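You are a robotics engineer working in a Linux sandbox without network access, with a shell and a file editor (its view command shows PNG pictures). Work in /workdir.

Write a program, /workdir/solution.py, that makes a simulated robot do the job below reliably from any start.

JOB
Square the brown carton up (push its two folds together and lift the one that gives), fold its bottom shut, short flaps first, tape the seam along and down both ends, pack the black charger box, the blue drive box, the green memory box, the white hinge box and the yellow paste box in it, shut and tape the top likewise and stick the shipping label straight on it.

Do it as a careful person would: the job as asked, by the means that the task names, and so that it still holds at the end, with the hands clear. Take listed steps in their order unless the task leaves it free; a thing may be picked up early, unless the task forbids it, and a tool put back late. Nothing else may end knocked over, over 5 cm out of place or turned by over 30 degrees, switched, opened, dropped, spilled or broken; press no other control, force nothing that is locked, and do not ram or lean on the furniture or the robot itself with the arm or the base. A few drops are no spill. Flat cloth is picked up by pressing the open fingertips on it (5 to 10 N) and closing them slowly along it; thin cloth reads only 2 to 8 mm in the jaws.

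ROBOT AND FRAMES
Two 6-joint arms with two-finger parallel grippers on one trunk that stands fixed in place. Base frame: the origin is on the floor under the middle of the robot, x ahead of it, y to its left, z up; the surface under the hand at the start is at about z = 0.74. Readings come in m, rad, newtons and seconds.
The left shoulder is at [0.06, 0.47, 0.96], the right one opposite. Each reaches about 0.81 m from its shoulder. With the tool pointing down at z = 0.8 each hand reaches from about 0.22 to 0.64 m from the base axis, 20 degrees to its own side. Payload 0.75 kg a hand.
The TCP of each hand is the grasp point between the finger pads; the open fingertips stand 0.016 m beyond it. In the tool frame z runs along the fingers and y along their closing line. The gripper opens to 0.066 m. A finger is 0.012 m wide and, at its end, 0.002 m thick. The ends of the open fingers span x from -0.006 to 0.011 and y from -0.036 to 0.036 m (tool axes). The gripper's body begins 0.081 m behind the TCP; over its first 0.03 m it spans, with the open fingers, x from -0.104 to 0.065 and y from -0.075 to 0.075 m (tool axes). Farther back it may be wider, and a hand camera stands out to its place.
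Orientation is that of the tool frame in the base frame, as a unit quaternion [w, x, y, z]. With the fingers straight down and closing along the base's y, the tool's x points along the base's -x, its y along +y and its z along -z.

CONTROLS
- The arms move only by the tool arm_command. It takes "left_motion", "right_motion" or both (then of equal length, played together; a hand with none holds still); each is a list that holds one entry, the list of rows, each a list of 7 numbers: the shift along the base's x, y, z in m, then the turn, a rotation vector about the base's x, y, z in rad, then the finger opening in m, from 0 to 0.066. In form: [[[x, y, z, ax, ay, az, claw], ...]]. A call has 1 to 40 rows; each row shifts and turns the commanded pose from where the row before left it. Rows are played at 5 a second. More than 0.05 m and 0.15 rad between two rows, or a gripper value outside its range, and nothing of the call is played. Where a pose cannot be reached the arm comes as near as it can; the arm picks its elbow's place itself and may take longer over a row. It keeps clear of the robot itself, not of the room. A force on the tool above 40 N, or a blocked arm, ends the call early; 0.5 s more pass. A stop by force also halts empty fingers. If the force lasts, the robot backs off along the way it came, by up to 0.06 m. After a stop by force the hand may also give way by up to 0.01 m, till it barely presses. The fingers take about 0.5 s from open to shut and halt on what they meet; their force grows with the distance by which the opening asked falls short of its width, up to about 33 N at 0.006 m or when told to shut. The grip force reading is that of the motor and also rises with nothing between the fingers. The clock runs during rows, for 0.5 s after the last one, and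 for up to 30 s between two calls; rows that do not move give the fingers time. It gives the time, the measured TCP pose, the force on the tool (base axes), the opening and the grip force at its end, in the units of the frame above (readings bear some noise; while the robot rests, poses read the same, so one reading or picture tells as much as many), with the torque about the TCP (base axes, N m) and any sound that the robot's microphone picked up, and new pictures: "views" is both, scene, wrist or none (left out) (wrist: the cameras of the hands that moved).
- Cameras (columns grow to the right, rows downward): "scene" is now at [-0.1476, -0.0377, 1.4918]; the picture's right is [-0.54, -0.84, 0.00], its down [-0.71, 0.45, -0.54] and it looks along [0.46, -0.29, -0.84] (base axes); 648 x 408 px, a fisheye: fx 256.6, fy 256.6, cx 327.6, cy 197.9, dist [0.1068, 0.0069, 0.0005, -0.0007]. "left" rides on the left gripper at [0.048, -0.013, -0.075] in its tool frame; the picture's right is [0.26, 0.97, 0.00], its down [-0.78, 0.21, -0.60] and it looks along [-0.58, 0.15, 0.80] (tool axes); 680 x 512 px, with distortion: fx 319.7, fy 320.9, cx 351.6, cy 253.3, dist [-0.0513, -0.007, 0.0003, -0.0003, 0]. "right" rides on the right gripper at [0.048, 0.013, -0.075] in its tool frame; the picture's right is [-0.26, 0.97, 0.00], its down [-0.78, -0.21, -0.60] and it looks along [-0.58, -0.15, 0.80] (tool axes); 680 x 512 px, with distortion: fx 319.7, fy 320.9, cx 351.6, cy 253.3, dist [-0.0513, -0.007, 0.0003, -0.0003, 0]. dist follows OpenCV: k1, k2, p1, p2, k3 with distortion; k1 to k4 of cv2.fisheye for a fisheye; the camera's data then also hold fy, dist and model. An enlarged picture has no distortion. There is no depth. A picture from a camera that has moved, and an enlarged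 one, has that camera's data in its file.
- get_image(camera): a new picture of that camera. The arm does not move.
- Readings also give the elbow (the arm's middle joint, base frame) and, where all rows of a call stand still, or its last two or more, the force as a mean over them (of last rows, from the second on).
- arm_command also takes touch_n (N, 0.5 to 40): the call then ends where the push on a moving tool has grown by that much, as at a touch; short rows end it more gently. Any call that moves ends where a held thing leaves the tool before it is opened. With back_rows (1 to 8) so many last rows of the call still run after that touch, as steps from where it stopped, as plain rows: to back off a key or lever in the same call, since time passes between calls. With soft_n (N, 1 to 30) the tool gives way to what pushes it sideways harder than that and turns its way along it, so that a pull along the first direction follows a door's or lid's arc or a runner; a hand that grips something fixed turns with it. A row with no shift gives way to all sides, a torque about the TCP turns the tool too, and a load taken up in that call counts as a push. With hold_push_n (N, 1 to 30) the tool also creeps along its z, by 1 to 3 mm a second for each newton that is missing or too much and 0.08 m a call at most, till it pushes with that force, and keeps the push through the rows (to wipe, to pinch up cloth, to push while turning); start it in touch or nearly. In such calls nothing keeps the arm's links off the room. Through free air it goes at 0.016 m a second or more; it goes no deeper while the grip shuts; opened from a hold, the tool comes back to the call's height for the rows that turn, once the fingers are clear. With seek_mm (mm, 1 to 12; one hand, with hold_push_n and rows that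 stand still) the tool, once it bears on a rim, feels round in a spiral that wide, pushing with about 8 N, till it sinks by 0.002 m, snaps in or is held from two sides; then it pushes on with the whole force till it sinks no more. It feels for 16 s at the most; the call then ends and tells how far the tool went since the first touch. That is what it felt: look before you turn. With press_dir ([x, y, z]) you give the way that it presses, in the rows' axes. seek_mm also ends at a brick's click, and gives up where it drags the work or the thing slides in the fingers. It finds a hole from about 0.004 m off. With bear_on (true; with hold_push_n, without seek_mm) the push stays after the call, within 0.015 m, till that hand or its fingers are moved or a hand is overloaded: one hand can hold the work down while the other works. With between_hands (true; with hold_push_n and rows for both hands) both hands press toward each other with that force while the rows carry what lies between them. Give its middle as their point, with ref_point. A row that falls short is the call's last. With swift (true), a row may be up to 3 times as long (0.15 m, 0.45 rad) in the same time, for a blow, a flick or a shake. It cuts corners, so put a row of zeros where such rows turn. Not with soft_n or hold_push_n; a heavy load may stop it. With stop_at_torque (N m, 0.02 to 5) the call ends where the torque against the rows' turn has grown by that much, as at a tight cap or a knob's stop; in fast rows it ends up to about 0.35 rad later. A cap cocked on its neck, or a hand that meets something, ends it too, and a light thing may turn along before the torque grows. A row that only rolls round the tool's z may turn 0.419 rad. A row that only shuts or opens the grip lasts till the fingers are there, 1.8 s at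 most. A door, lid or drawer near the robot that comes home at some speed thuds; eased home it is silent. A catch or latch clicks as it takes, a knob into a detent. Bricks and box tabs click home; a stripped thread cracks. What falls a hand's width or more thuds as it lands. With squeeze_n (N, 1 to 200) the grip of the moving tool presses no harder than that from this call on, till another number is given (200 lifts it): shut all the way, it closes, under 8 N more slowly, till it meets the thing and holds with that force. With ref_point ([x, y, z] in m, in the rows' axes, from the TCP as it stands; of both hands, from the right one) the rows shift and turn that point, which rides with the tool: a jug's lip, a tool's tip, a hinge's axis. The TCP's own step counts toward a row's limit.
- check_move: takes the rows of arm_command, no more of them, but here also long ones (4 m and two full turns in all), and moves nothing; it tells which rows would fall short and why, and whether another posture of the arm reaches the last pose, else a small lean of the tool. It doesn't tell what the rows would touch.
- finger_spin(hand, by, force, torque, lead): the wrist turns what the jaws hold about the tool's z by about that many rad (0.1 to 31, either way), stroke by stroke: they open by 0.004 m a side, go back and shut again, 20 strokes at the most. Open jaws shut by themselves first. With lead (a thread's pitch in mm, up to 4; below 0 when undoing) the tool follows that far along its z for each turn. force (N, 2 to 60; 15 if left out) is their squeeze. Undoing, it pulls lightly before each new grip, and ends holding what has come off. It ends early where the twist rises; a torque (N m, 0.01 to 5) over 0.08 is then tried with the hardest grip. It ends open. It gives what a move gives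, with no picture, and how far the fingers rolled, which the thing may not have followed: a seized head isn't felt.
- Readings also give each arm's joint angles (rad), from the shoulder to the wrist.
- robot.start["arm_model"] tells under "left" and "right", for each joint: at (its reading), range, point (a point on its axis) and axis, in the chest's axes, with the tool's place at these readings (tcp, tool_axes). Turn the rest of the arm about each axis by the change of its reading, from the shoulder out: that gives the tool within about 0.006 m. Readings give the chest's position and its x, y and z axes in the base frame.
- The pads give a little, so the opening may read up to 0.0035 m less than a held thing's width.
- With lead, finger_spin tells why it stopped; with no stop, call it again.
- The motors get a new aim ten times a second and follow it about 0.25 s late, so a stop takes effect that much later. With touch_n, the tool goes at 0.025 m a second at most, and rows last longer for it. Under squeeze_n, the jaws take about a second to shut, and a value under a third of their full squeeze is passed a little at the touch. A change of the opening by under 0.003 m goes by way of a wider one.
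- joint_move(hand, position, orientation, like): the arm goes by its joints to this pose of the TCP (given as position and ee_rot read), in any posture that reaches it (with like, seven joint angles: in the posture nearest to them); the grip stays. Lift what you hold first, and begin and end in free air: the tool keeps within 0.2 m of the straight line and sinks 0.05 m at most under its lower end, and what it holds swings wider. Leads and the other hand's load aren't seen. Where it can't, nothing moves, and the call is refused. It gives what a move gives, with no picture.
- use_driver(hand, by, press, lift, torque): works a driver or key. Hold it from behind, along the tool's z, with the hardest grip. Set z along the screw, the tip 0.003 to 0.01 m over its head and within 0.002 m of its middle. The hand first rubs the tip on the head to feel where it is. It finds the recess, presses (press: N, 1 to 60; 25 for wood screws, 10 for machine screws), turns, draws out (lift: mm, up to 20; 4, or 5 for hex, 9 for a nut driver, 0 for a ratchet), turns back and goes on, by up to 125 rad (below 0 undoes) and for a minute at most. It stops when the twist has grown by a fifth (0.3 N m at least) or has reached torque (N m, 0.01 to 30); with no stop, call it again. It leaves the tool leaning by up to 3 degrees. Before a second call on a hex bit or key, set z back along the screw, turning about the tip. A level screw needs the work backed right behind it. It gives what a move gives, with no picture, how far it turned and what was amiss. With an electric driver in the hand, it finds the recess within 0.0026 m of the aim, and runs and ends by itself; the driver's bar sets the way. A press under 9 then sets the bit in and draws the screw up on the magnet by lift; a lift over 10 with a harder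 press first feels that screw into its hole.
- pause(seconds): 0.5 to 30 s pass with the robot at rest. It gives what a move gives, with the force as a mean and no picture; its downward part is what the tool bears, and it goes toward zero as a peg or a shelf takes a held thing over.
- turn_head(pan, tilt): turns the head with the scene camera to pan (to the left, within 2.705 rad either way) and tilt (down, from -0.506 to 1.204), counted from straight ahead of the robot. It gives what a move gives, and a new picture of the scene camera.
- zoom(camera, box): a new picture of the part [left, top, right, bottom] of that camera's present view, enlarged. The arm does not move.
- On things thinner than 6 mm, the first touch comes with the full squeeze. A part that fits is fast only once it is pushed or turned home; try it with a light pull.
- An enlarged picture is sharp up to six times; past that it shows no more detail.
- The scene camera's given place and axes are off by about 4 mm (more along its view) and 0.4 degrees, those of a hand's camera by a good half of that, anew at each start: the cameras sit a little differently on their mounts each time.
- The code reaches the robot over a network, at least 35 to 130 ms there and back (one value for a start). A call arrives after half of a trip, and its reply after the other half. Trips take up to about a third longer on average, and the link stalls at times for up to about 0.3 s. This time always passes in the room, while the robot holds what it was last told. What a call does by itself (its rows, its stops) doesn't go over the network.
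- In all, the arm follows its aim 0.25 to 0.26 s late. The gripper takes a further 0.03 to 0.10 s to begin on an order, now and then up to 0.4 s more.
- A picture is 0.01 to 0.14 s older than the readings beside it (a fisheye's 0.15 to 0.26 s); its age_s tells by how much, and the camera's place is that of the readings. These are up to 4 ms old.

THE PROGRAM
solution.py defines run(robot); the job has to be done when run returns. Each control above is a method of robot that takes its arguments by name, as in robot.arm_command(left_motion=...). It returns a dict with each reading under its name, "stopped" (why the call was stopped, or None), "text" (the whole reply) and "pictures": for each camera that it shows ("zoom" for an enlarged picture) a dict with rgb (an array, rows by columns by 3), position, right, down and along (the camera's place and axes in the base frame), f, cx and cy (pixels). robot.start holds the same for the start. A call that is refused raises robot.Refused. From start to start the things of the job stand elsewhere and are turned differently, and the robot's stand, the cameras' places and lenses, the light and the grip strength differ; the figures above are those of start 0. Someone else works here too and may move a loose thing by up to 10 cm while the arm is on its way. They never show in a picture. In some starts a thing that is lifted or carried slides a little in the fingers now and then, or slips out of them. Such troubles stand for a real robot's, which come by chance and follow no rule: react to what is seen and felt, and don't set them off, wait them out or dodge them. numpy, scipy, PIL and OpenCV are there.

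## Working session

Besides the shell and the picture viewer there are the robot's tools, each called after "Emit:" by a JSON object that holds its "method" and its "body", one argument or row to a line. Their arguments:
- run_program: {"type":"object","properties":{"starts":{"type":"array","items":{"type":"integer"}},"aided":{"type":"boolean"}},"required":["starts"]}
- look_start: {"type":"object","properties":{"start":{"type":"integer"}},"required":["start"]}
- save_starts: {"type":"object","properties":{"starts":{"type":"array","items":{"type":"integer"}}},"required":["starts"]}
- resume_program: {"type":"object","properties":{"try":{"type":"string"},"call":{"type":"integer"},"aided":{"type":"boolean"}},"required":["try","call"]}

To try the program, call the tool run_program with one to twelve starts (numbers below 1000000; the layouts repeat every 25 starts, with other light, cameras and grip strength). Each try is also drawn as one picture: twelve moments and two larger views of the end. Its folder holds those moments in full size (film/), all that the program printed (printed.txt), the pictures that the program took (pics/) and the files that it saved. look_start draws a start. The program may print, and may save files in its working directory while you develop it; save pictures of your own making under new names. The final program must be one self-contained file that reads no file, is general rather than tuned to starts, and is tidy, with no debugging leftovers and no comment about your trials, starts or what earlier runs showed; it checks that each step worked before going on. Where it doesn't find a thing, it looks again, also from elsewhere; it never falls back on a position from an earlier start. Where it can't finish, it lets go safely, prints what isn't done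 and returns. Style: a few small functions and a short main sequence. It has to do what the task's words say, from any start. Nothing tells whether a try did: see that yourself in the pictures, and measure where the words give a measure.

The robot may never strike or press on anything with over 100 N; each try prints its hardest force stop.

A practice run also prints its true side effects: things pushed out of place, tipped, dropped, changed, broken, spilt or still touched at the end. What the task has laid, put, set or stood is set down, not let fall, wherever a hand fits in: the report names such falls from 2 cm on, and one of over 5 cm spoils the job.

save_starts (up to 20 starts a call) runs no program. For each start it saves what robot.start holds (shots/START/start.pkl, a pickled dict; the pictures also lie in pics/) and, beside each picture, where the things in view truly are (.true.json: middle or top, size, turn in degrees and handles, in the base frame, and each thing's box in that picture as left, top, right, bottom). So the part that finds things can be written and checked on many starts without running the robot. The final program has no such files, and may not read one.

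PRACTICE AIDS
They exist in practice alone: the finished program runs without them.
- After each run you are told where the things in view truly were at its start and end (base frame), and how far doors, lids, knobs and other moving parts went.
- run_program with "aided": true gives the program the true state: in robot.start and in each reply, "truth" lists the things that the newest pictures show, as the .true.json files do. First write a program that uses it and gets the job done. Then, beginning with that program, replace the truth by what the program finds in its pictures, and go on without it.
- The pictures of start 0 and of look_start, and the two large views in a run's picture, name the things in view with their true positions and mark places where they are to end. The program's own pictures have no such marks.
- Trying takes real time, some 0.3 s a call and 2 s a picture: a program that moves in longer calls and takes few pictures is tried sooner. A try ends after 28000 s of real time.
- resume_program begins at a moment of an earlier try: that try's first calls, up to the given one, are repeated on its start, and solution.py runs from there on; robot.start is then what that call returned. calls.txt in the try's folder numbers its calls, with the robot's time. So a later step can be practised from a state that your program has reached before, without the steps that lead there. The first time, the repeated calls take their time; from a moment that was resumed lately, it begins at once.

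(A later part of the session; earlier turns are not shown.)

View /workdir/tmp/a.png

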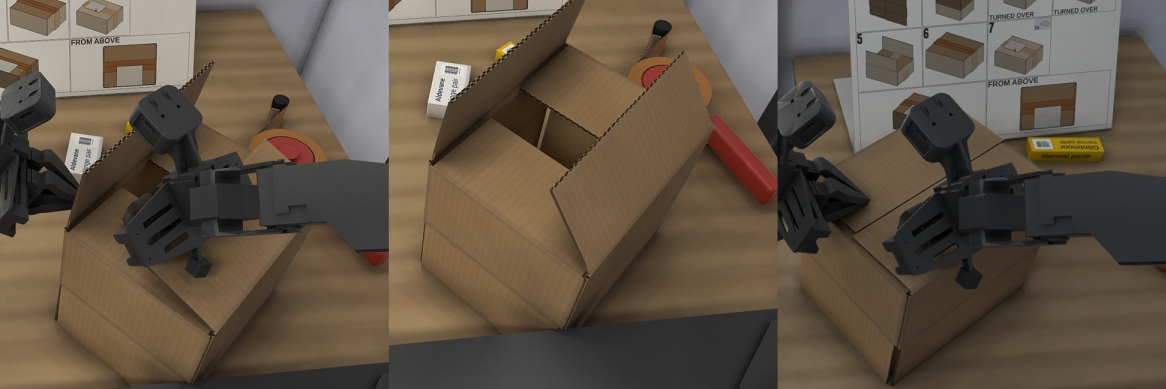

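```bash
cd /workdir; wc -l src/*.py dev/*.py; cat src/10_geometry.py src/20_robot.py
```

```text
   233 src/10_geometry.py
   416 src/20_robot.py
   137 src/30_calibrate.py
    88 src/35_seeing.py
   146 src/40_things.py
   178 src/50_finding.py
   291 src/60_carton.py
   246 src/65_pack.py
   194 src/70_tape.py
    87 src/75_label.py
    59 src/90_main.py
     9 dev/build.py
    23 dev/calib_start.py
    65 dev/calx.py
  2075 dev/core.py
    63 dev/data.py
     7 dev/dry.py
    47 dev/dv.py
     4 dev/e.py
     9 dev/ed.py
    47 dev/exp1.py
    44 dev/fiterr.py
   105 dev/harness.py
    30 dev/kin.py
    46 dev/lib0.py
    30 dev/maps.py
    13 dev/mont.py
    39 dev/pickposes.py
    83 dev/sfm.py
    68 dev/sim.py
    17 dev/sv.py
    50 dev/truthsense.py
  4949 total
import collections
import contextlib
import dataclasses
import functools
import itertools

import cv2
import numpy as np
from scipy import ndimage, optimize, sparse, spatial
from scipy.spatial.transform import Rotation

cv2.setNumThreads(1)

DEG = np.pi / 180
X, Y, Z = np.eye(3)
TABLE = 0.74
OPEN = 0.066
TIP = 0.016
HANDS = ("left", "right")


class Failed(Exception):
    """A step could not be done."""


# ---------------------------------------------------------------- geometry

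def unit(v):
    v = np.asarray(v, float)
    return v / np.linalg.norm(v, axis=-1, keepdims=True)


def turn(vector):
    """Rotation matrices of rotation vectors."""
    vector = np.array(vector, float)
    return Rotation.from_rotvec(vector.reshape(-1, 3)).as_matrix().reshape(vector.shape + (3,))


def turn_vector(matrix):
    return Rotation.from_matrix(np.array(matrix).reshape(-1, 3, 3)).as_rotvec().reshape(matrix.shape[:-1])


def pose(position=(0, 0, 0), rotation=np.eye(3)):
    result = np.zeros(np.broadcast_shapes(np.shape(position)[:-1], rotation.shape[:-2]) + (4, 4))
    result[..., :3, :3], result[..., :3, 3], result[..., 3, 3] = rotation, position, 1
    return result


def level(x, y, z, angle):
    """An upright frame, turned by an angle."""
    return pose([x, y, z], turn(angle * Z))


def inverse(frame):
    return pose(-frame[:3, :3].T @ frame[:3, 3], frame[:3, :3].T)


def place(frame, points):
    """Points given in a frame, or in each of many, in that frame's parent."""
    moved = np.asarray(points, float) @ frame[..., :3, :3].swapaxes(-1, -2)
    return moved + (frame[..., None, :3, 3] if np.ndim(points) > 1 else frame[..., :3, 3])


def shifted(frame, shift):
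    return pose(frame[:3, 3] + shift, frame[:3, :3])


def turned(frame, vector, about):
    rotation = turn(vector)
    return pose(about + rotation @ (frame[:3, 3] - about), rotation @ frame[:3, :3])


def gap(a, b):
    """Shift and turn that lead from pose a to pose b."""
    return np.concatenate([b[..., :3, 3] - a[..., :3, 3], turn_vector(b[..., :3, :3] @ a[..., :3, :3].swapaxes(-1, -2))], -1)


def nudged(frame, step):
    return pose(frame[..., :3, 3] + step[..., :3], turn(step[..., 3:]) @ frame[..., :3, :3])


def aim(along, closing):
    """Tool axes with the fingers along one direction, closing as nearly as can be along another."""
    z = unit(along)
    x = unit(np.cross(closing, z))
    return np.c_[x, np.cross(z, x), z]


def fingertips(point, axes, aside=0.0):
    """The tool pose with the fingers' end at a point, or that place on its end which lies so far along the closing line."""
    return pose(point - axes @ [0, aside, TIP], axes)


def heading(angle):
    return np.array([np.cos(angle), np.sin(angle), 0.0])


def bearing(v):
    return np.arctan2(v[..., 1], v[..., 0])


def wrap(angle, period=2 * np.pi):
    return (angle + period / 2) % period - period / 2


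def lattice(low, high, counts):
    """Points that fill a box evenly."""
    return np.array(list(itertools.product(*map(np.linspace, low, high, counts))))


def block(centre, half):
    """Corners of a box."""
    return lattice(np.subtract(centre, half), np.add(centre, half), (2, 2, 2))


def ring(middle, radius, count=12, begin=0.0):
    """Points round a level circle."""
    angles = begin + np.arange(count) * 2 * np.pi / count
    return middle + radius * np.c_[np.cos(angles), np.sin(angles), 0 * angles]


class Solid:
    """A box with its frame at its middle, and what it looks like."""

    def __init__(self, frame, half, look=None):
        self.frame, self.half, self.look = frame, np.array(half, float), look

    @property
    def middle(self):
        return self.frame[:3, 3]

    @property
    def corners(self):
        return place(self.frame, block(0, self.half))

    def distance(self, points):
        beyond = np.abs(place(inverse(self.frame), points)) - self.half
        return np.linalg.norm(np.maximum(beyond, 0), axis=-1) + np.minimum(beyond.max(-1), 0)

    def hides(self, eye, points):
        """Whether it stands between an eye and points."""
        begin, ends = place(inverse(self.frame), eye), place(inverse(self.frame), points)
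        shares = np.array([(side * (self.half - 0.0008) - begin) / (ends - begin + 1e-9) for side in (-1, 1)])
        return np.maximum(shares.min(0).max(-1), 0) < np.minimum(shares.max(0).min(-1), 1)

    def edges(self, step):
        """Pairs of points a millimetre apart along its edges."""
        ends = [(a, b) for a, b in itertools.combinations(block(0, self.half), 2) if (a != b).sum() == 1]
        points = [[a + (b - a) * (k + 0.5) / count + shift * unit(b - a) for shift in (0, 0.001)] for a, b in ends
                  for count in [round(np.linalg.norm(b - a) / step)] for k in range(count)]
        return place(self.frame, points)


class Disc(Solid):
    """A flat round face."""

    def __init__(self, middle, radius):
        super().__init__(pose(middle), [0.8 * radius, 0.8 * radius, 0.001])
        self.radius = radius

    def edges(self, step):
        return np.stack([ring(self.middle, self.radius, 32, shift / self.radius) for shift in (0, 0.001)], 1)


class View:
    """A picture with its lens and its camera's pose."""

    def __init__(self, picture):
        self.rgb = np.ascontiguousarray(picture["rgb"])
        self.model = picture.get("model")
        self.dist = np.array(picture["dist"], float) if self.model else np.zeros(5)
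        self.focal = np.array([picture["f"], picture.get("fy", picture["f"])], float)
        self.centre = np.array([picture["cx"], picture["cy"]], float)
        axes = Rotation.from_matrix(np.c_[picture["right"], picture["down"], picture["along"]])
        self.told = pose(picture["position"], axes.as_matrix())
        self.pose, self.balance, self.blind = self.told, 0, []

    @property
    def eye(self):
        return self.pose[:3, 3]

    def pixels(self, points):
        local = place(inverse(self.pose), points)
        flat = local[..., :2] / np.maximum(local[..., 2:], 1e-3)
        r2, k = (flat ** 2).sum(-1, keepdims=True) + 1e-12, self.dist
        if self.model == "fisheye":
            a = np.arctan(np.sqrt(r2))
            flat = flat * a * (1 + k[0] * a ** 2 + k[1] * a ** 4 + k[2] * a ** 6 + k[3] * a ** 8) / np.sqrt(r2)
        else:
            r2 = np.minimum(r2, 3.0)
            flat = flat * (1 + k[0] * r2 + k[1] * r2 ** 2)
        return flat * self.focal + self.centre

    def slopes(self, pixels):
        """Undistorted picture coordinates at unit depth."""
        flat = ((np.asarray(pixels, float) - self.centre) / self.focal).reshape(-1, 1, 2)
        undo = cv2.fisheye.undistortPoints if self.model == "fisheye" else cv2.undistortPoints
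        return undo(flat, np.eye(3), self.dist).reshape(np.shape(pixels))

    def rays(self, pixels):
        flat = self.slopes(pixels)
        return unit(np.concatenate([flat, np.ones_like(flat[..., :1])], -1) @ self.pose[:3, :3].T)

    def at_height(self, pixels, height):
        rays = self.rays(pixels)
        return self.eye + rays * (height - self.eye[2]) / rays[..., 2:]

    def shows(self, points, margin=2):
        pixels = self.pixels(points)
        inside = (pixels > margin) & (pixels < np.array(self.rgb.shape[1::-1]) - 1 - margin)
        return inside.all(-1) & (place(inverse(self.pose), points)[..., 2] > 0.02)

    def sample(self, points, image=None):
        """The picture's values at a two-dimensional array of points."""
        pixels = self.pixels(points).astype(np.float32)
        return cv2.remap(self.rgb if image is None else image, pixels, None, cv2.INTER_LINEAR)

    def tones(self):
        """Lightness, red over green and green over blue, as logarithms, against the table's; unknown where blind."""
        logs = np.log(cv2.GaussianBlur(self.rgb.astype(np.float32), (0, 0), 1) + 4)
        tones = logs @ np.float32([[1 / 3, 1, 0], [1 / 3, -1, 1], [1 / 3, 0, -1]]) - np.float32(self.balance)
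        for points in self.blind:
            self.hide(points, tones)
        return tones

    def hide(self, points, tones=None):
        """Make the part of the picture that these points span unknown."""
        outline = cv2.convexHull(self.pixels(points).astype(np.int32))
        cv2.fillConvexPoly(self.tones if tones is None else tones, outline, (np.nan,) * 3)

    def tones_at(self, pixels):
        return cv2.remap(self.tones, pixels.astype(np.float32), None, cv2.INTER_LINEAR, borderValue=(np.nan,) * 3)


# ---------------------------------------------------------------- arms and cameras

JOINTS = [0, 1, 3, 4, 5, 6]
UPPER_ARM, FOREARM, HAND = np.array([0.0595, 0, 0.3]), 0.3, 0.2
LINK_MASSES = (0.8, 0.6, 0.9)
# Spread of an arm's errors: joint offsets, sag of shoulder and elbow, its mount, two links' lengths, the camera's seat.
ARM_ERRORS = np.r_[np.array([1, 0.5, 0.5, 3, 3, 3, 0.08, 0.08, 0.25]) * DEG, 0.01, 0.003, 0.003, 0.25 * DEG, 0.25 * DEG,
                   0.0007, 0.0007, [0.0025] * 3, [0.25 * DEG] * 3]
AS_READ = 0 * ARM_ERRORS
HEAD_ERRORS = np.r_[0.003, 0.003, 0.005, [0.35 * DEG] * 3]
# How far a joint gives per N m, and how far friction holds it back, idle and per N m.
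GIVE = np.array([14.5, 3.0, 2.7, 11.0, 8.0, 25.0]) / 1000
DRAG = np.array([[4.2, 2.0, 5.8, 1.8, 1.2, 4.5], [0.0, 1.5, 0.6, 0.0, 0.0, 0.0]]) / 1000
# Points on the gripper's rail, its two cameras, its motor and one finger, in the tool frame.
GRIPPER = np.vstack([lattice([-0.033, -0.077, -0.098], [0.028, 0.077, -0.078], (3, 7, 2)),
                     lattice([0.042, -0.024, -0.094], [0.063, 0.024, -0.074], (2, 3, 2)),
                     [[x, y, z] for y in (-0.027, 0, 0.027) for x, z in
                      ((-0.108, -0.097), (-0.117, -0.119), (-0.075, -0.139), (-0.07, -0.112), (-0.042, -0.132))],
                     lattice([-0.028, -0.03, -0.19], [0.028, 0.03, -0.135], (2, 3, 3))])
FINGER = np.vstack([lattice([-w, 0, z], [w, t, z], (2, 2, 1)) for w, t, z in
                    ((0.006, 0.002, TIP), (0.011, 0.007, 0), (0.017, 0.013, -0.02), (0.027, 0.021, -0.048))])

FINGER_SHADE = np.vstack([FINGER + [0.004, -0.002, 0.001], FINGER * 1.2, block([0, 0.013, -0.062], [0.032, 0.017, 0])])
GRAIN = 0.0015
TABLE_GRID = np.stack(np.meshgrid(np.arange(0.19, 0.95, GRAIN), np.arange(-0.85, 0.75, GRAIN), TABLE, indexing="ij"), -1)[:, :, 0]

Aim = collections.namedtuple("Aim", "pose opening push", defaults=(None, None, None))
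Sweep = collections.namedtuple("Sweep", "score points")


class Plan(collections.namedtuple("Plan", "score arm choice run postures opening")):
    """A run of one arm; its score is 1 with ample room and below 0 if it cannot be done."""

    @property
    def points(self):
        return np.vstack(self.arm.outline(self.postures, self.opening))


class Arm:
    """One arm's kinematics, its calibration and what it was last told."""

    def __init__(self, name, start):
        model = start["arm_model"][name]
        self.name = name
        self.side = 1 if name == "left" else -1
        self.limits = np.array(model["range"])[JOINTS].T
        self.shoulder = np.array(model["point"][1]) + start["chest position"]
        self.errors = AS_READ
        self.read(start)
        self.seat = inverse(self.reading) @ View(start["pictures"][name]).told
        self.carry()
        self.opening, self.push = OPEN, np.zeros(3)
        self.command, self.goal, self.plan, self.trend = self.reading, self.pose, self.joints, np.zeros(6)

    def read(self, reply):
        w, x, y, z = reply[self.name + "_ee_rot"]
        self.reading = pose(reply[self.name + "_position"], Rotation.from_quat([x, y, z, w]).as_matrix())
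        self.joints = self.solve(self.reading, np.array(reply[self.name + "_joint angles"])[JOINTS])[0]
        self.width = reply[self.name + "_width"]
        self.force = np.array(reply[self.name + "_force"])

    def carry(self, points=np.zeros((0, 3)), weight=0.0, middle=0 * Z, contact=TIP * Z):
        """Note what the hand holds: its outline, its weight and where it bears on the work, in the tool frame."""
        self.carried, self.load, self.contact = points, (weight, middle), contact

    def build(self, errors):
        """The shoulder's frame, the upper arm and the forearm's length."""
        return pose(self.shoulder + errors[9:12], turn([*errors[12:14], 0])), UPPER_ARM + errors[14] * Z, FOREARM + errors[15]

    def chain(self, joints, errors=AS_READ):
        """Tool pose, and each joint's point and axis, at these angles."""
        roll = -self.side * Z
        own_axes = np.array([roll, Y, Y, roll, Y, roll])
        turns = turn(own_axes * joints[..., None])
        mount, upper_arm, forearm = self.build(errors)
        rotation, point, points, axes = mount[:3, :3], mount[:3, 3] + 0 * joints[..., :3], [], []
        for k, link in enumerate((0 * Z, upper_arm, forearm * Z, 0 * Z, 0 * Z, HAND * Z)):
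            rotation = rotation @ turns[..., k, :, :]
            points.append(point)
            axes.append(rotation @ own_axes[k])
            point = point + rotation @ link
        return pose(point, rotation), np.stack(points, -2), np.stack(axes, -2)

    def solve(self, target, near, errors=AS_READ):
        """The joint angles for a tool pose that are nearest to the given ones, and how much reach is to spare."""
        mount, upper_arm, forearm = self.build(errors)
        target = inverse(mount) @ target
        wrist = place(target, -HAND * Z)
        reach, swing = np.linalg.norm(wrist, axis=-1), bearing(wrist)
        upper, offset = np.linalg.norm(upper_arm), np.arctan2(upper_arm[0], upper_arm[2])
        bend = np.arccos(np.clip((reach ** 2 - upper ** 2 - forearm ** 2) / (2 * upper * forearm), -1, 1))
        lean = np.arccos(wrist[..., 2] / reach) - np.arctan2(forearm * np.sin(bend), upper + forearm * np.cos(bend))
        rest = turn(-Y * (lean + bend)[..., None]) @ turn(-Z * swing[..., None]) @ target[..., :3, :3]
        joints = np.stack([-self.side * swing, lean - offset, bend + offset, -self.side * bearing(rest[..., 2]),
                           np.arccos(np.clip(rest[..., 2, 2], -1, 1)),
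                           -self.side * np.arctan2(rest[..., 2, 1], -rest[..., 2, 0])], -1)
        one, other = wrap(joints - near), wrap(flipped(joints) - near)
        return near + np.where((one ** 2 - other ** 2).sum(-1, keepdims=True) < 0, one, other), upper + forearm - reach
< truncated lines 368-417 >
...errors[:6], self.errors)
        links = np.concatenate([np.linspace(points[..., 1, :], points[..., 2, :], 6, axis=-2)[..., 2:, :],
                                np.linspace(points[..., 2, :], points[..., 3, :], 9, axis=-2)[..., 1:, :]], -2)
        finger = FINGER + opening / 2 * Y
        ends = place(tool, np.vstack([finger, finger * [1, -1, 1], self.carried]))
        return links.reshape(-1, 3), place(tool, GRIPPER).reshape(-1, 3), ends.reshape(-1, 3)

    def shades(self):
        """Sets of points that span what the fingers, the gripper's body and the links hide."""
        links, body, _ = self.outline(self.joints, self.width)
        fingers = [place(self.pose, (FINGER_SHADE + self.width / 2 * Y) * [1, side, 1]) for side in (1, -1)]
        return fingers + [body] + [block(link, 0.035) for link in links]

    def row(self, aim):
        """The next row toward an aim, allowing for calibration, sag, friction and the wanted push."""
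        joints, _ = self.posture(aim.pose, self.plan)
        self.trend = np.clip(self.trend + (joints - self.plan) / 0.002, -1, 1)
        tool, points, axes = self.chain(joints)
        torque = self.weight(joints)
        for force, point in ((-self.load[0] * Z, self.load[1]), (-aim.push, self.contact)):
            torque += (axes * np.cross(place(tool, point) - points, force)).sum(1)
        lead = self.trend * (DRAG[0] + DRAG[1] * np.abs(torque)) - GIVE * torque
        step = gap(self.command, self.chain(joints + lead)[0])
        step /= max(1, np.linalg.norm(step[:3]) / 0.049, np.linalg.norm(step[3:]) / 0.148)
        self.command, self.plan = nudged(self.command, step), joints
        self.goal, self.opening, self.push = aim
        return np.r_[step, np.clip(aim.opening, 0, OPEN)].tolist()


def flipped(joints):
    """The other posture of the wrist that gives the same tool pose."""
    return joints * [1, 1, 1, 1, -1, 1] + [0, 0, 0, np.pi, 0, np.pi]


def as_aim(target):
    return target if isinstance(target, Aim) else Aim(target)


def densified(runs):
    """Runs of poses with so many put between that no step is long."""
    steps = gap(runs[:, :-1], runs[:, 1:])
    lengths = np.maximum(np.linalg.norm(steps[..., :3], axis=-1) / 0.04, np.linalg.norm(steps[..., 3:], axis=-1) / 0.2)
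    between = [nudged(runs[:, k], steps[:, k] * share) for k, length in enumerate(lengths.max(0))
               for share in np.linspace(0, 1, int(length) + 2)[1:]]
    return np.stack([runs[:, 0]] + between, 1)


def thinned(aims, begin):
    """Those of a path's aims that lie about a row apart."""
    kept = []
    for aim, following in zip(aims, aims[1:]):
        step = gap(kept[-1].pose if kept else begin, following.pose)
        if np.linalg.norm(step[:3]) > 0.048 or np.linalg.norm(step[3:]) > 0.144:
            kept.append(aim)
    return kept + aims[-1:]


def displaced(plan, change):
    """The plan with its run moved along with the thing that it works on."""
    return plan._replace(run=[aim._replace(pose=change @ aim.pose) for aim in plan.run])


def sound(plans, enough=0.12):
    return all(plan.score > enough for plan in plans)


def best_option(options, plans_for, patience=150):
    """The option whose worst plan is best, after that plan's score. The longer the search, the less is enough."""
    best, effort = (0, None), 0
    for option in options:
        worst = np.inf
        for plan in plans_for(option):
            worst, effort = min(worst, plan.score), effort + isinstance(plan, Plan)
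            if worst <= best[0]:
                break
        best = max(best, (worst, option), key=lambda entry: entry[0])
        if best[0] > 0.3 * (1 - effort / patience):
            break
    return best


class Rig:
    """The robot, moved and read in true coordinates, and the solids that it knows of."""

    def __init__(self, robot):
        self.robot = robot
        self.left, self.right = (Arm(name, robot.start) for name in HANDS)
        self.arms = (self.left, self.right)
        self.head_errors = np.zeros(6)
        self.balance = collections.defaultdict(float)
        self.heard = ""
        self.world = {"table": Solid(pose([0.6, 0, TABLE - 0.05]), [0.5, 1.5, 0.05]),
                      "trunk": Solid(pose([-0.1, 0, 0.6]), [0.275, 0.65, 0.24]),
                      "mast": Solid(pose([-0.25, 0, 1.2]), [0.12, 0.12, 0.5])}

    def other(self, arm):
        return self.right if arm is self.left else self.left

    def call(self, control, **arguments):
        reply = getattr(self.robot, control)(**arguments)
        self.heard += "".join(line for line in reply["text"].splitlines() if line.startswith("heard"))
        if "left_position" in reply:
            for arm in self.arms:
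                arm.read(reply)
        return reply

    def move(self, paths, speed=0.2, spin=0.6, rest=1, gently=False, **options):
        """Play {arm: [pose or Aim, ...]} together; gently, each stage ends at a creep."""
        tracks = {arm: [Aim(arm.goal, arm.opening, arm.push)] for arm in paths}
        for stage in zip(*paths.values()):
            begins = [track[-1] for track in tracks.values()]
            ends = [Aim(*(old if new is None else new for old, new in zip(begin, as_aim(end)))) for begin, end in zip(begins, stage)]
            gaps = [gap(begin.pose, end.pose) for begin, end in zip(begins, ends)]
            seconds = max(max(np.linalg.norm(g[:3]) / speed, np.linalg.norm(g[3:]) / spin,
                              np.linalg.norm(end.push - begin.push) / 15) for g, begin, end in zip(gaps, begins, ends))
            count = max(1, int(np.ceil(5 * seconds - 0.05)))
            shares = np.arange(1, count + 1) / count
            if gently:
                creep = 1 - np.array([0.01, 0.006, 0.0035, 0.0015, 0]) / max(0.012, *(np.linalg.norm(g[:3]) for g in gaps))
                shares = np.r_[shares[shares < creep[0]], creep]
            for track, begin, end, g in zip(tracks.values(), begins, ends, gaps):
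                track += [Aim(nudged(begin.pose, g * s), *(a + (b - a) * s for a, b in zip(begin[1:], end[1:]))) for s in shares]
        tracks = {arm: track[1:] + track[-1:] * rest for arm, track in tracks.items()}
        total = len(next(iter(tracks.values())))
        for part in np.array_split(np.arange(total), -(-total // 40)):
            motions = {arm.name + "_motion": [[arm.row(track[k]) for k in part]] for arm, track in tracks.items()}
            reply = self.call("arm_command", **motions, **options)
            if reply["stopped"] or "out of reach" in reply["text"]:
                for arm in paths:
                    self.sync(arm)
                raise Failed(f"a move was cut short ({reply['stopped'] or 'out of reach'})")

    def sync(self, arm):
        """Tell the arm to stay where it is, so that the robot's commanded pose is the one kept here."""
        arm.command, arm.plan, arm.trend = arm.reading, arm.joints, np.zeros(6)
        arm.row(Aim(arm.pose, arm.opening, np.zeros(3)))
        x, y, z, w = Rotation.from_matrix(arm.command[:3, :3]).as_quat()
        self.call("joint_move", hand=arm.name, position=arm.command[:3, 3].tolist(), orientation=[w, x, y, z],
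                  like=np.insert(arm.joints, 2, 0).tolist())

    def grip(self, arm, opening, **options):
        self.move({arm: [Aim(opening=opening)]}, rest=3, **options)

    @contextlib.contextmanager
    def supposing(self, changes):
        """Plan for a while as if these solids were in the world; None takes one out."""
        kept = self.world
        self.world = {name: solid for name, solid in {**kept, **changes}.items() if solid}
        try:
            yield
        finally:
            self.world = kept

    def room(self, points, ignore=()):
        """How far each point is from the nearest solid."""
        return np.min([solid.distance(points) for name, solid in self.world.items() if name not in ignore], axis=0)

    def sweep(self, points):
        """How much room the carton has where it takes up these points."""
        points = np.reshape(points, (-1, 3))
        return Sweep(self.room(points, ("table", "carton")).min() / 0.03, points)

    def clearance(self, arm, postures, opening, touch=(), beside=None):
        """How far the arm keeps from the other arm and from all solids, but for those that its fingers may touch."""
        other = self.other(arm)
        links, body, ends = arm.outline(postures, opening)
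        theirs = other.outline(*((beside.postures, beside.opening) if beside else (other.plan, other.opening)))
        gaps = [self.room(links).min() - 0.04, self.room(body).min(), self.room(ends, touch).min()]
        for points, radius in ((theirs[0], 0.045), (np.vstack(theirs[1:]), 0.008)):
            tree = spatial.cKDTree(points)
            gaps += [tree.query(mine, distance_upper_bound=0.14)[0].min() - radius - own
                     for mine, own in ((links, 0.04), (np.vstack([body, ends]), 0))]
        return min(gaps)

    def plan(self, arm, make, opening, touch=(), beside=None, onward=False, **choices):
        """Of the runs that make gives for all choices, each listed best first, the one with the most to spare."""
        ranks = list(itertools.product(*(range(len(values)) for values in choices.values())))
        picks = [{name: values[k] for (name, values), k in zip(choices.items(), rank)} for rank in ranks]
        runs = [[as_aim(target) for target in make(**pick)] for pick in picks]
        poses = np.array([[arm.goal] * onward + [aim.pose for aim in run if aim.pose is not None] for run in runs])
        postures, margins = arm.follow(densified(poses), onward)
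        cost = 0.05 * np.array([sum(rank) for rank in ranks]) + 0.04 * np.abs(postures[:, :, 0] - arm.plan).max(-1)
        merit = lambda spare, cost: np.where(spare < 0, spare - cost / 100, np.minimum(spare, 1) / (1 + cost))
        hopes, best = merit(margins / 0.25, cost), Plan(-np.inf, *[None] * 5)
        for wrist, k in zip(*np.unravel_index(np.argsort(-hopes, axis=None), hopes.shape)):
            if hopes[wrist, k] <= best.score or hopes[wrist, k] < 0 and best.arm:
                break
            spare = min(margins[wrist, k] / 0.25, self.clearance(arm, postures[wrist, k], opening, touch, beside) / 0.025)
            if merit(spare, cost[wrist, k]) > best.score:
                best = Plan(float(merit(spare, cost[wrist, k])), arm, picks[k], runs[k], postures[wrist, k], opening)
        note("plan", make.__qualname__, arm.name, best.score, best.choice)
        return best

    def find_way(self, arm, goal, opening):
        """Postures that lead to the goal clear of everything, by way of one or two others if need be."""
        chance, best = np.random.default_rng(0), (-np.inf, None)
        clear = lambda postures: self.clearance(arm, np.array(postures), max(opening, arm.opening))
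        wanted = min(0.025, clear([arm.plan, goal]) - 0.003)
        for trial in range(400):
            shares = np.sort(chance.random(0 if trial == 0 else 1 + trial % 2))
            spread = min(1, 0.15 + trial / 100) * np.array([0.5, 0.4, 0.4, 0.6, 0.5, 0.5])
            stops = [np.clip(arm.plan + (goal - arm.plan) * share + spread * (chance.normal(size=6) - [0, 1, 0, 0, 0, 0]),
                             arm.limits[0] + 0.1, arm.limits[1] - 0.1) for share in shares]
            if stops and clear(stops) < 0.03:
                continue
            way = np.vstack([np.linspace(a, b, 2 + int(np.abs(b - a).max() / 0.08))[1:]
                             for a, b in zip([arm.plan] + stops, stops + [goal])])
            best = max(best, (clear(way), way), key=lambda entry: entry[0])
            if best[0] >= wanted:
                break
        note("way", arm.name, trial, best[0], wanted)
        if best[0] < wanted - 0.015:
            raise Failed(f"the {arm.name} arm finds no clear way")
        return best[1]

    def travel(self, arm, goal, opening):
        """Bring the arm through free air to a posture."""
        way = [Aim(target, opening) for target in arm.true_pose(self.find_way(arm, goal, opening))]
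        self.move({arm: thinned(way, arm.goal)}, speed=0.24, spin=0.72, rest=2)

    def enter(self, *plans):
        """Bring the arms to where their plans begin."""
        for plan in plans:
            if plan.score < 0:
                raise Failed(f"the {plan.arm.name} arm cannot get at its work")
        for plan in plans:
            self.travel(plan.arm, plan.postures[0], plan.opening if not len(plan.arm.carried) else plan.arm.opening)

    def play(self, plans, part, **options):
        """Play a slice of the plans' runs together."""
        self.move({plan.arm: plan.run[part] for plan in plans}, **options)

    def look(self, arm):
        """A picture of a hand's camera, at its true pose."""
        view = View(self.call("get_image", camera=arm.name)["pictures"][arm.name])
        view.arm, view.joints, view.seat = arm, arm.joints, inverse(arm.reading) @ view.told
        view.pose, view.balance = arm.camera_pose(view, arm.errors), self.balance[arm.name]
        view.blind = arm.shades()[:2] + [points for points in self.other(arm).shades() if view.shows(points, -300).all()]
        return view

    def turn_head(self, pan, tilt):
        self.overview = View(self.call("turn_head", pan=pan, tilt=tilt)["pictures"]["scene"])
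        return self.overview

    def survey(self, points):
        """An enlarged picture of the head's camera that holds these points, at its true pose."""
        pixels = self.overview.pixels(points).reshape(-1, 2)
        middle, half = (pixels.max(0) + pixels.min(0)) / 2, np.ptp(pixels, axis=0).max() / 2
        size = np.array(self.overview.rgb.shape[1::-1])
        box = np.r_[np.maximum(middle - half, 0), np.minimum(middle + half, size)]
        view = View(self.call("zoom", camera="scene", box=[int(v) for v in box])["pictures"]["zoom"])
        view.arm = None
        view.pose, view.balance = view.told @ pose(self.head_errors[:3], turn(self.head_errors[3:])), self.balance["head"]
        view.blind = [block([0.14, 0, 0.82], [0.034, 0.61, 0.016])] + self.left.shades() + self.right.shades()
        return view

    def panorama(self):
        """The whole table as the head would see it if it looked straight down."""
        tiles = [self.survey(block([x, y, TABLE], [0.19, 0.21, 0])) for x in (0.76, 0.4) for y in (-0.65, 0.55, -0.25, 0.15)]
        eye, focal = tiles[0].eye, (tiles[0].eye[2] - TABLE) / GRAIN
        view = View(dict(rgb=np.zeros(TABLE_GRID.shape, np.uint8), f=focal, position=eye, right=Y, down=X, along=-Z,
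                         **dict(zip(("cy", "cx"), (eye - TABLE_GRID[0, 0]) / GRAIN))))
        for tile in tiles:
            shown = tile.shows(TABLE_GRID)
            view.rgb[shown] = tile.sample(TABLE_GRID)[shown]
        view.arm, view.balance, view.blind = None, tile.balance, tile.blind
        return view
```

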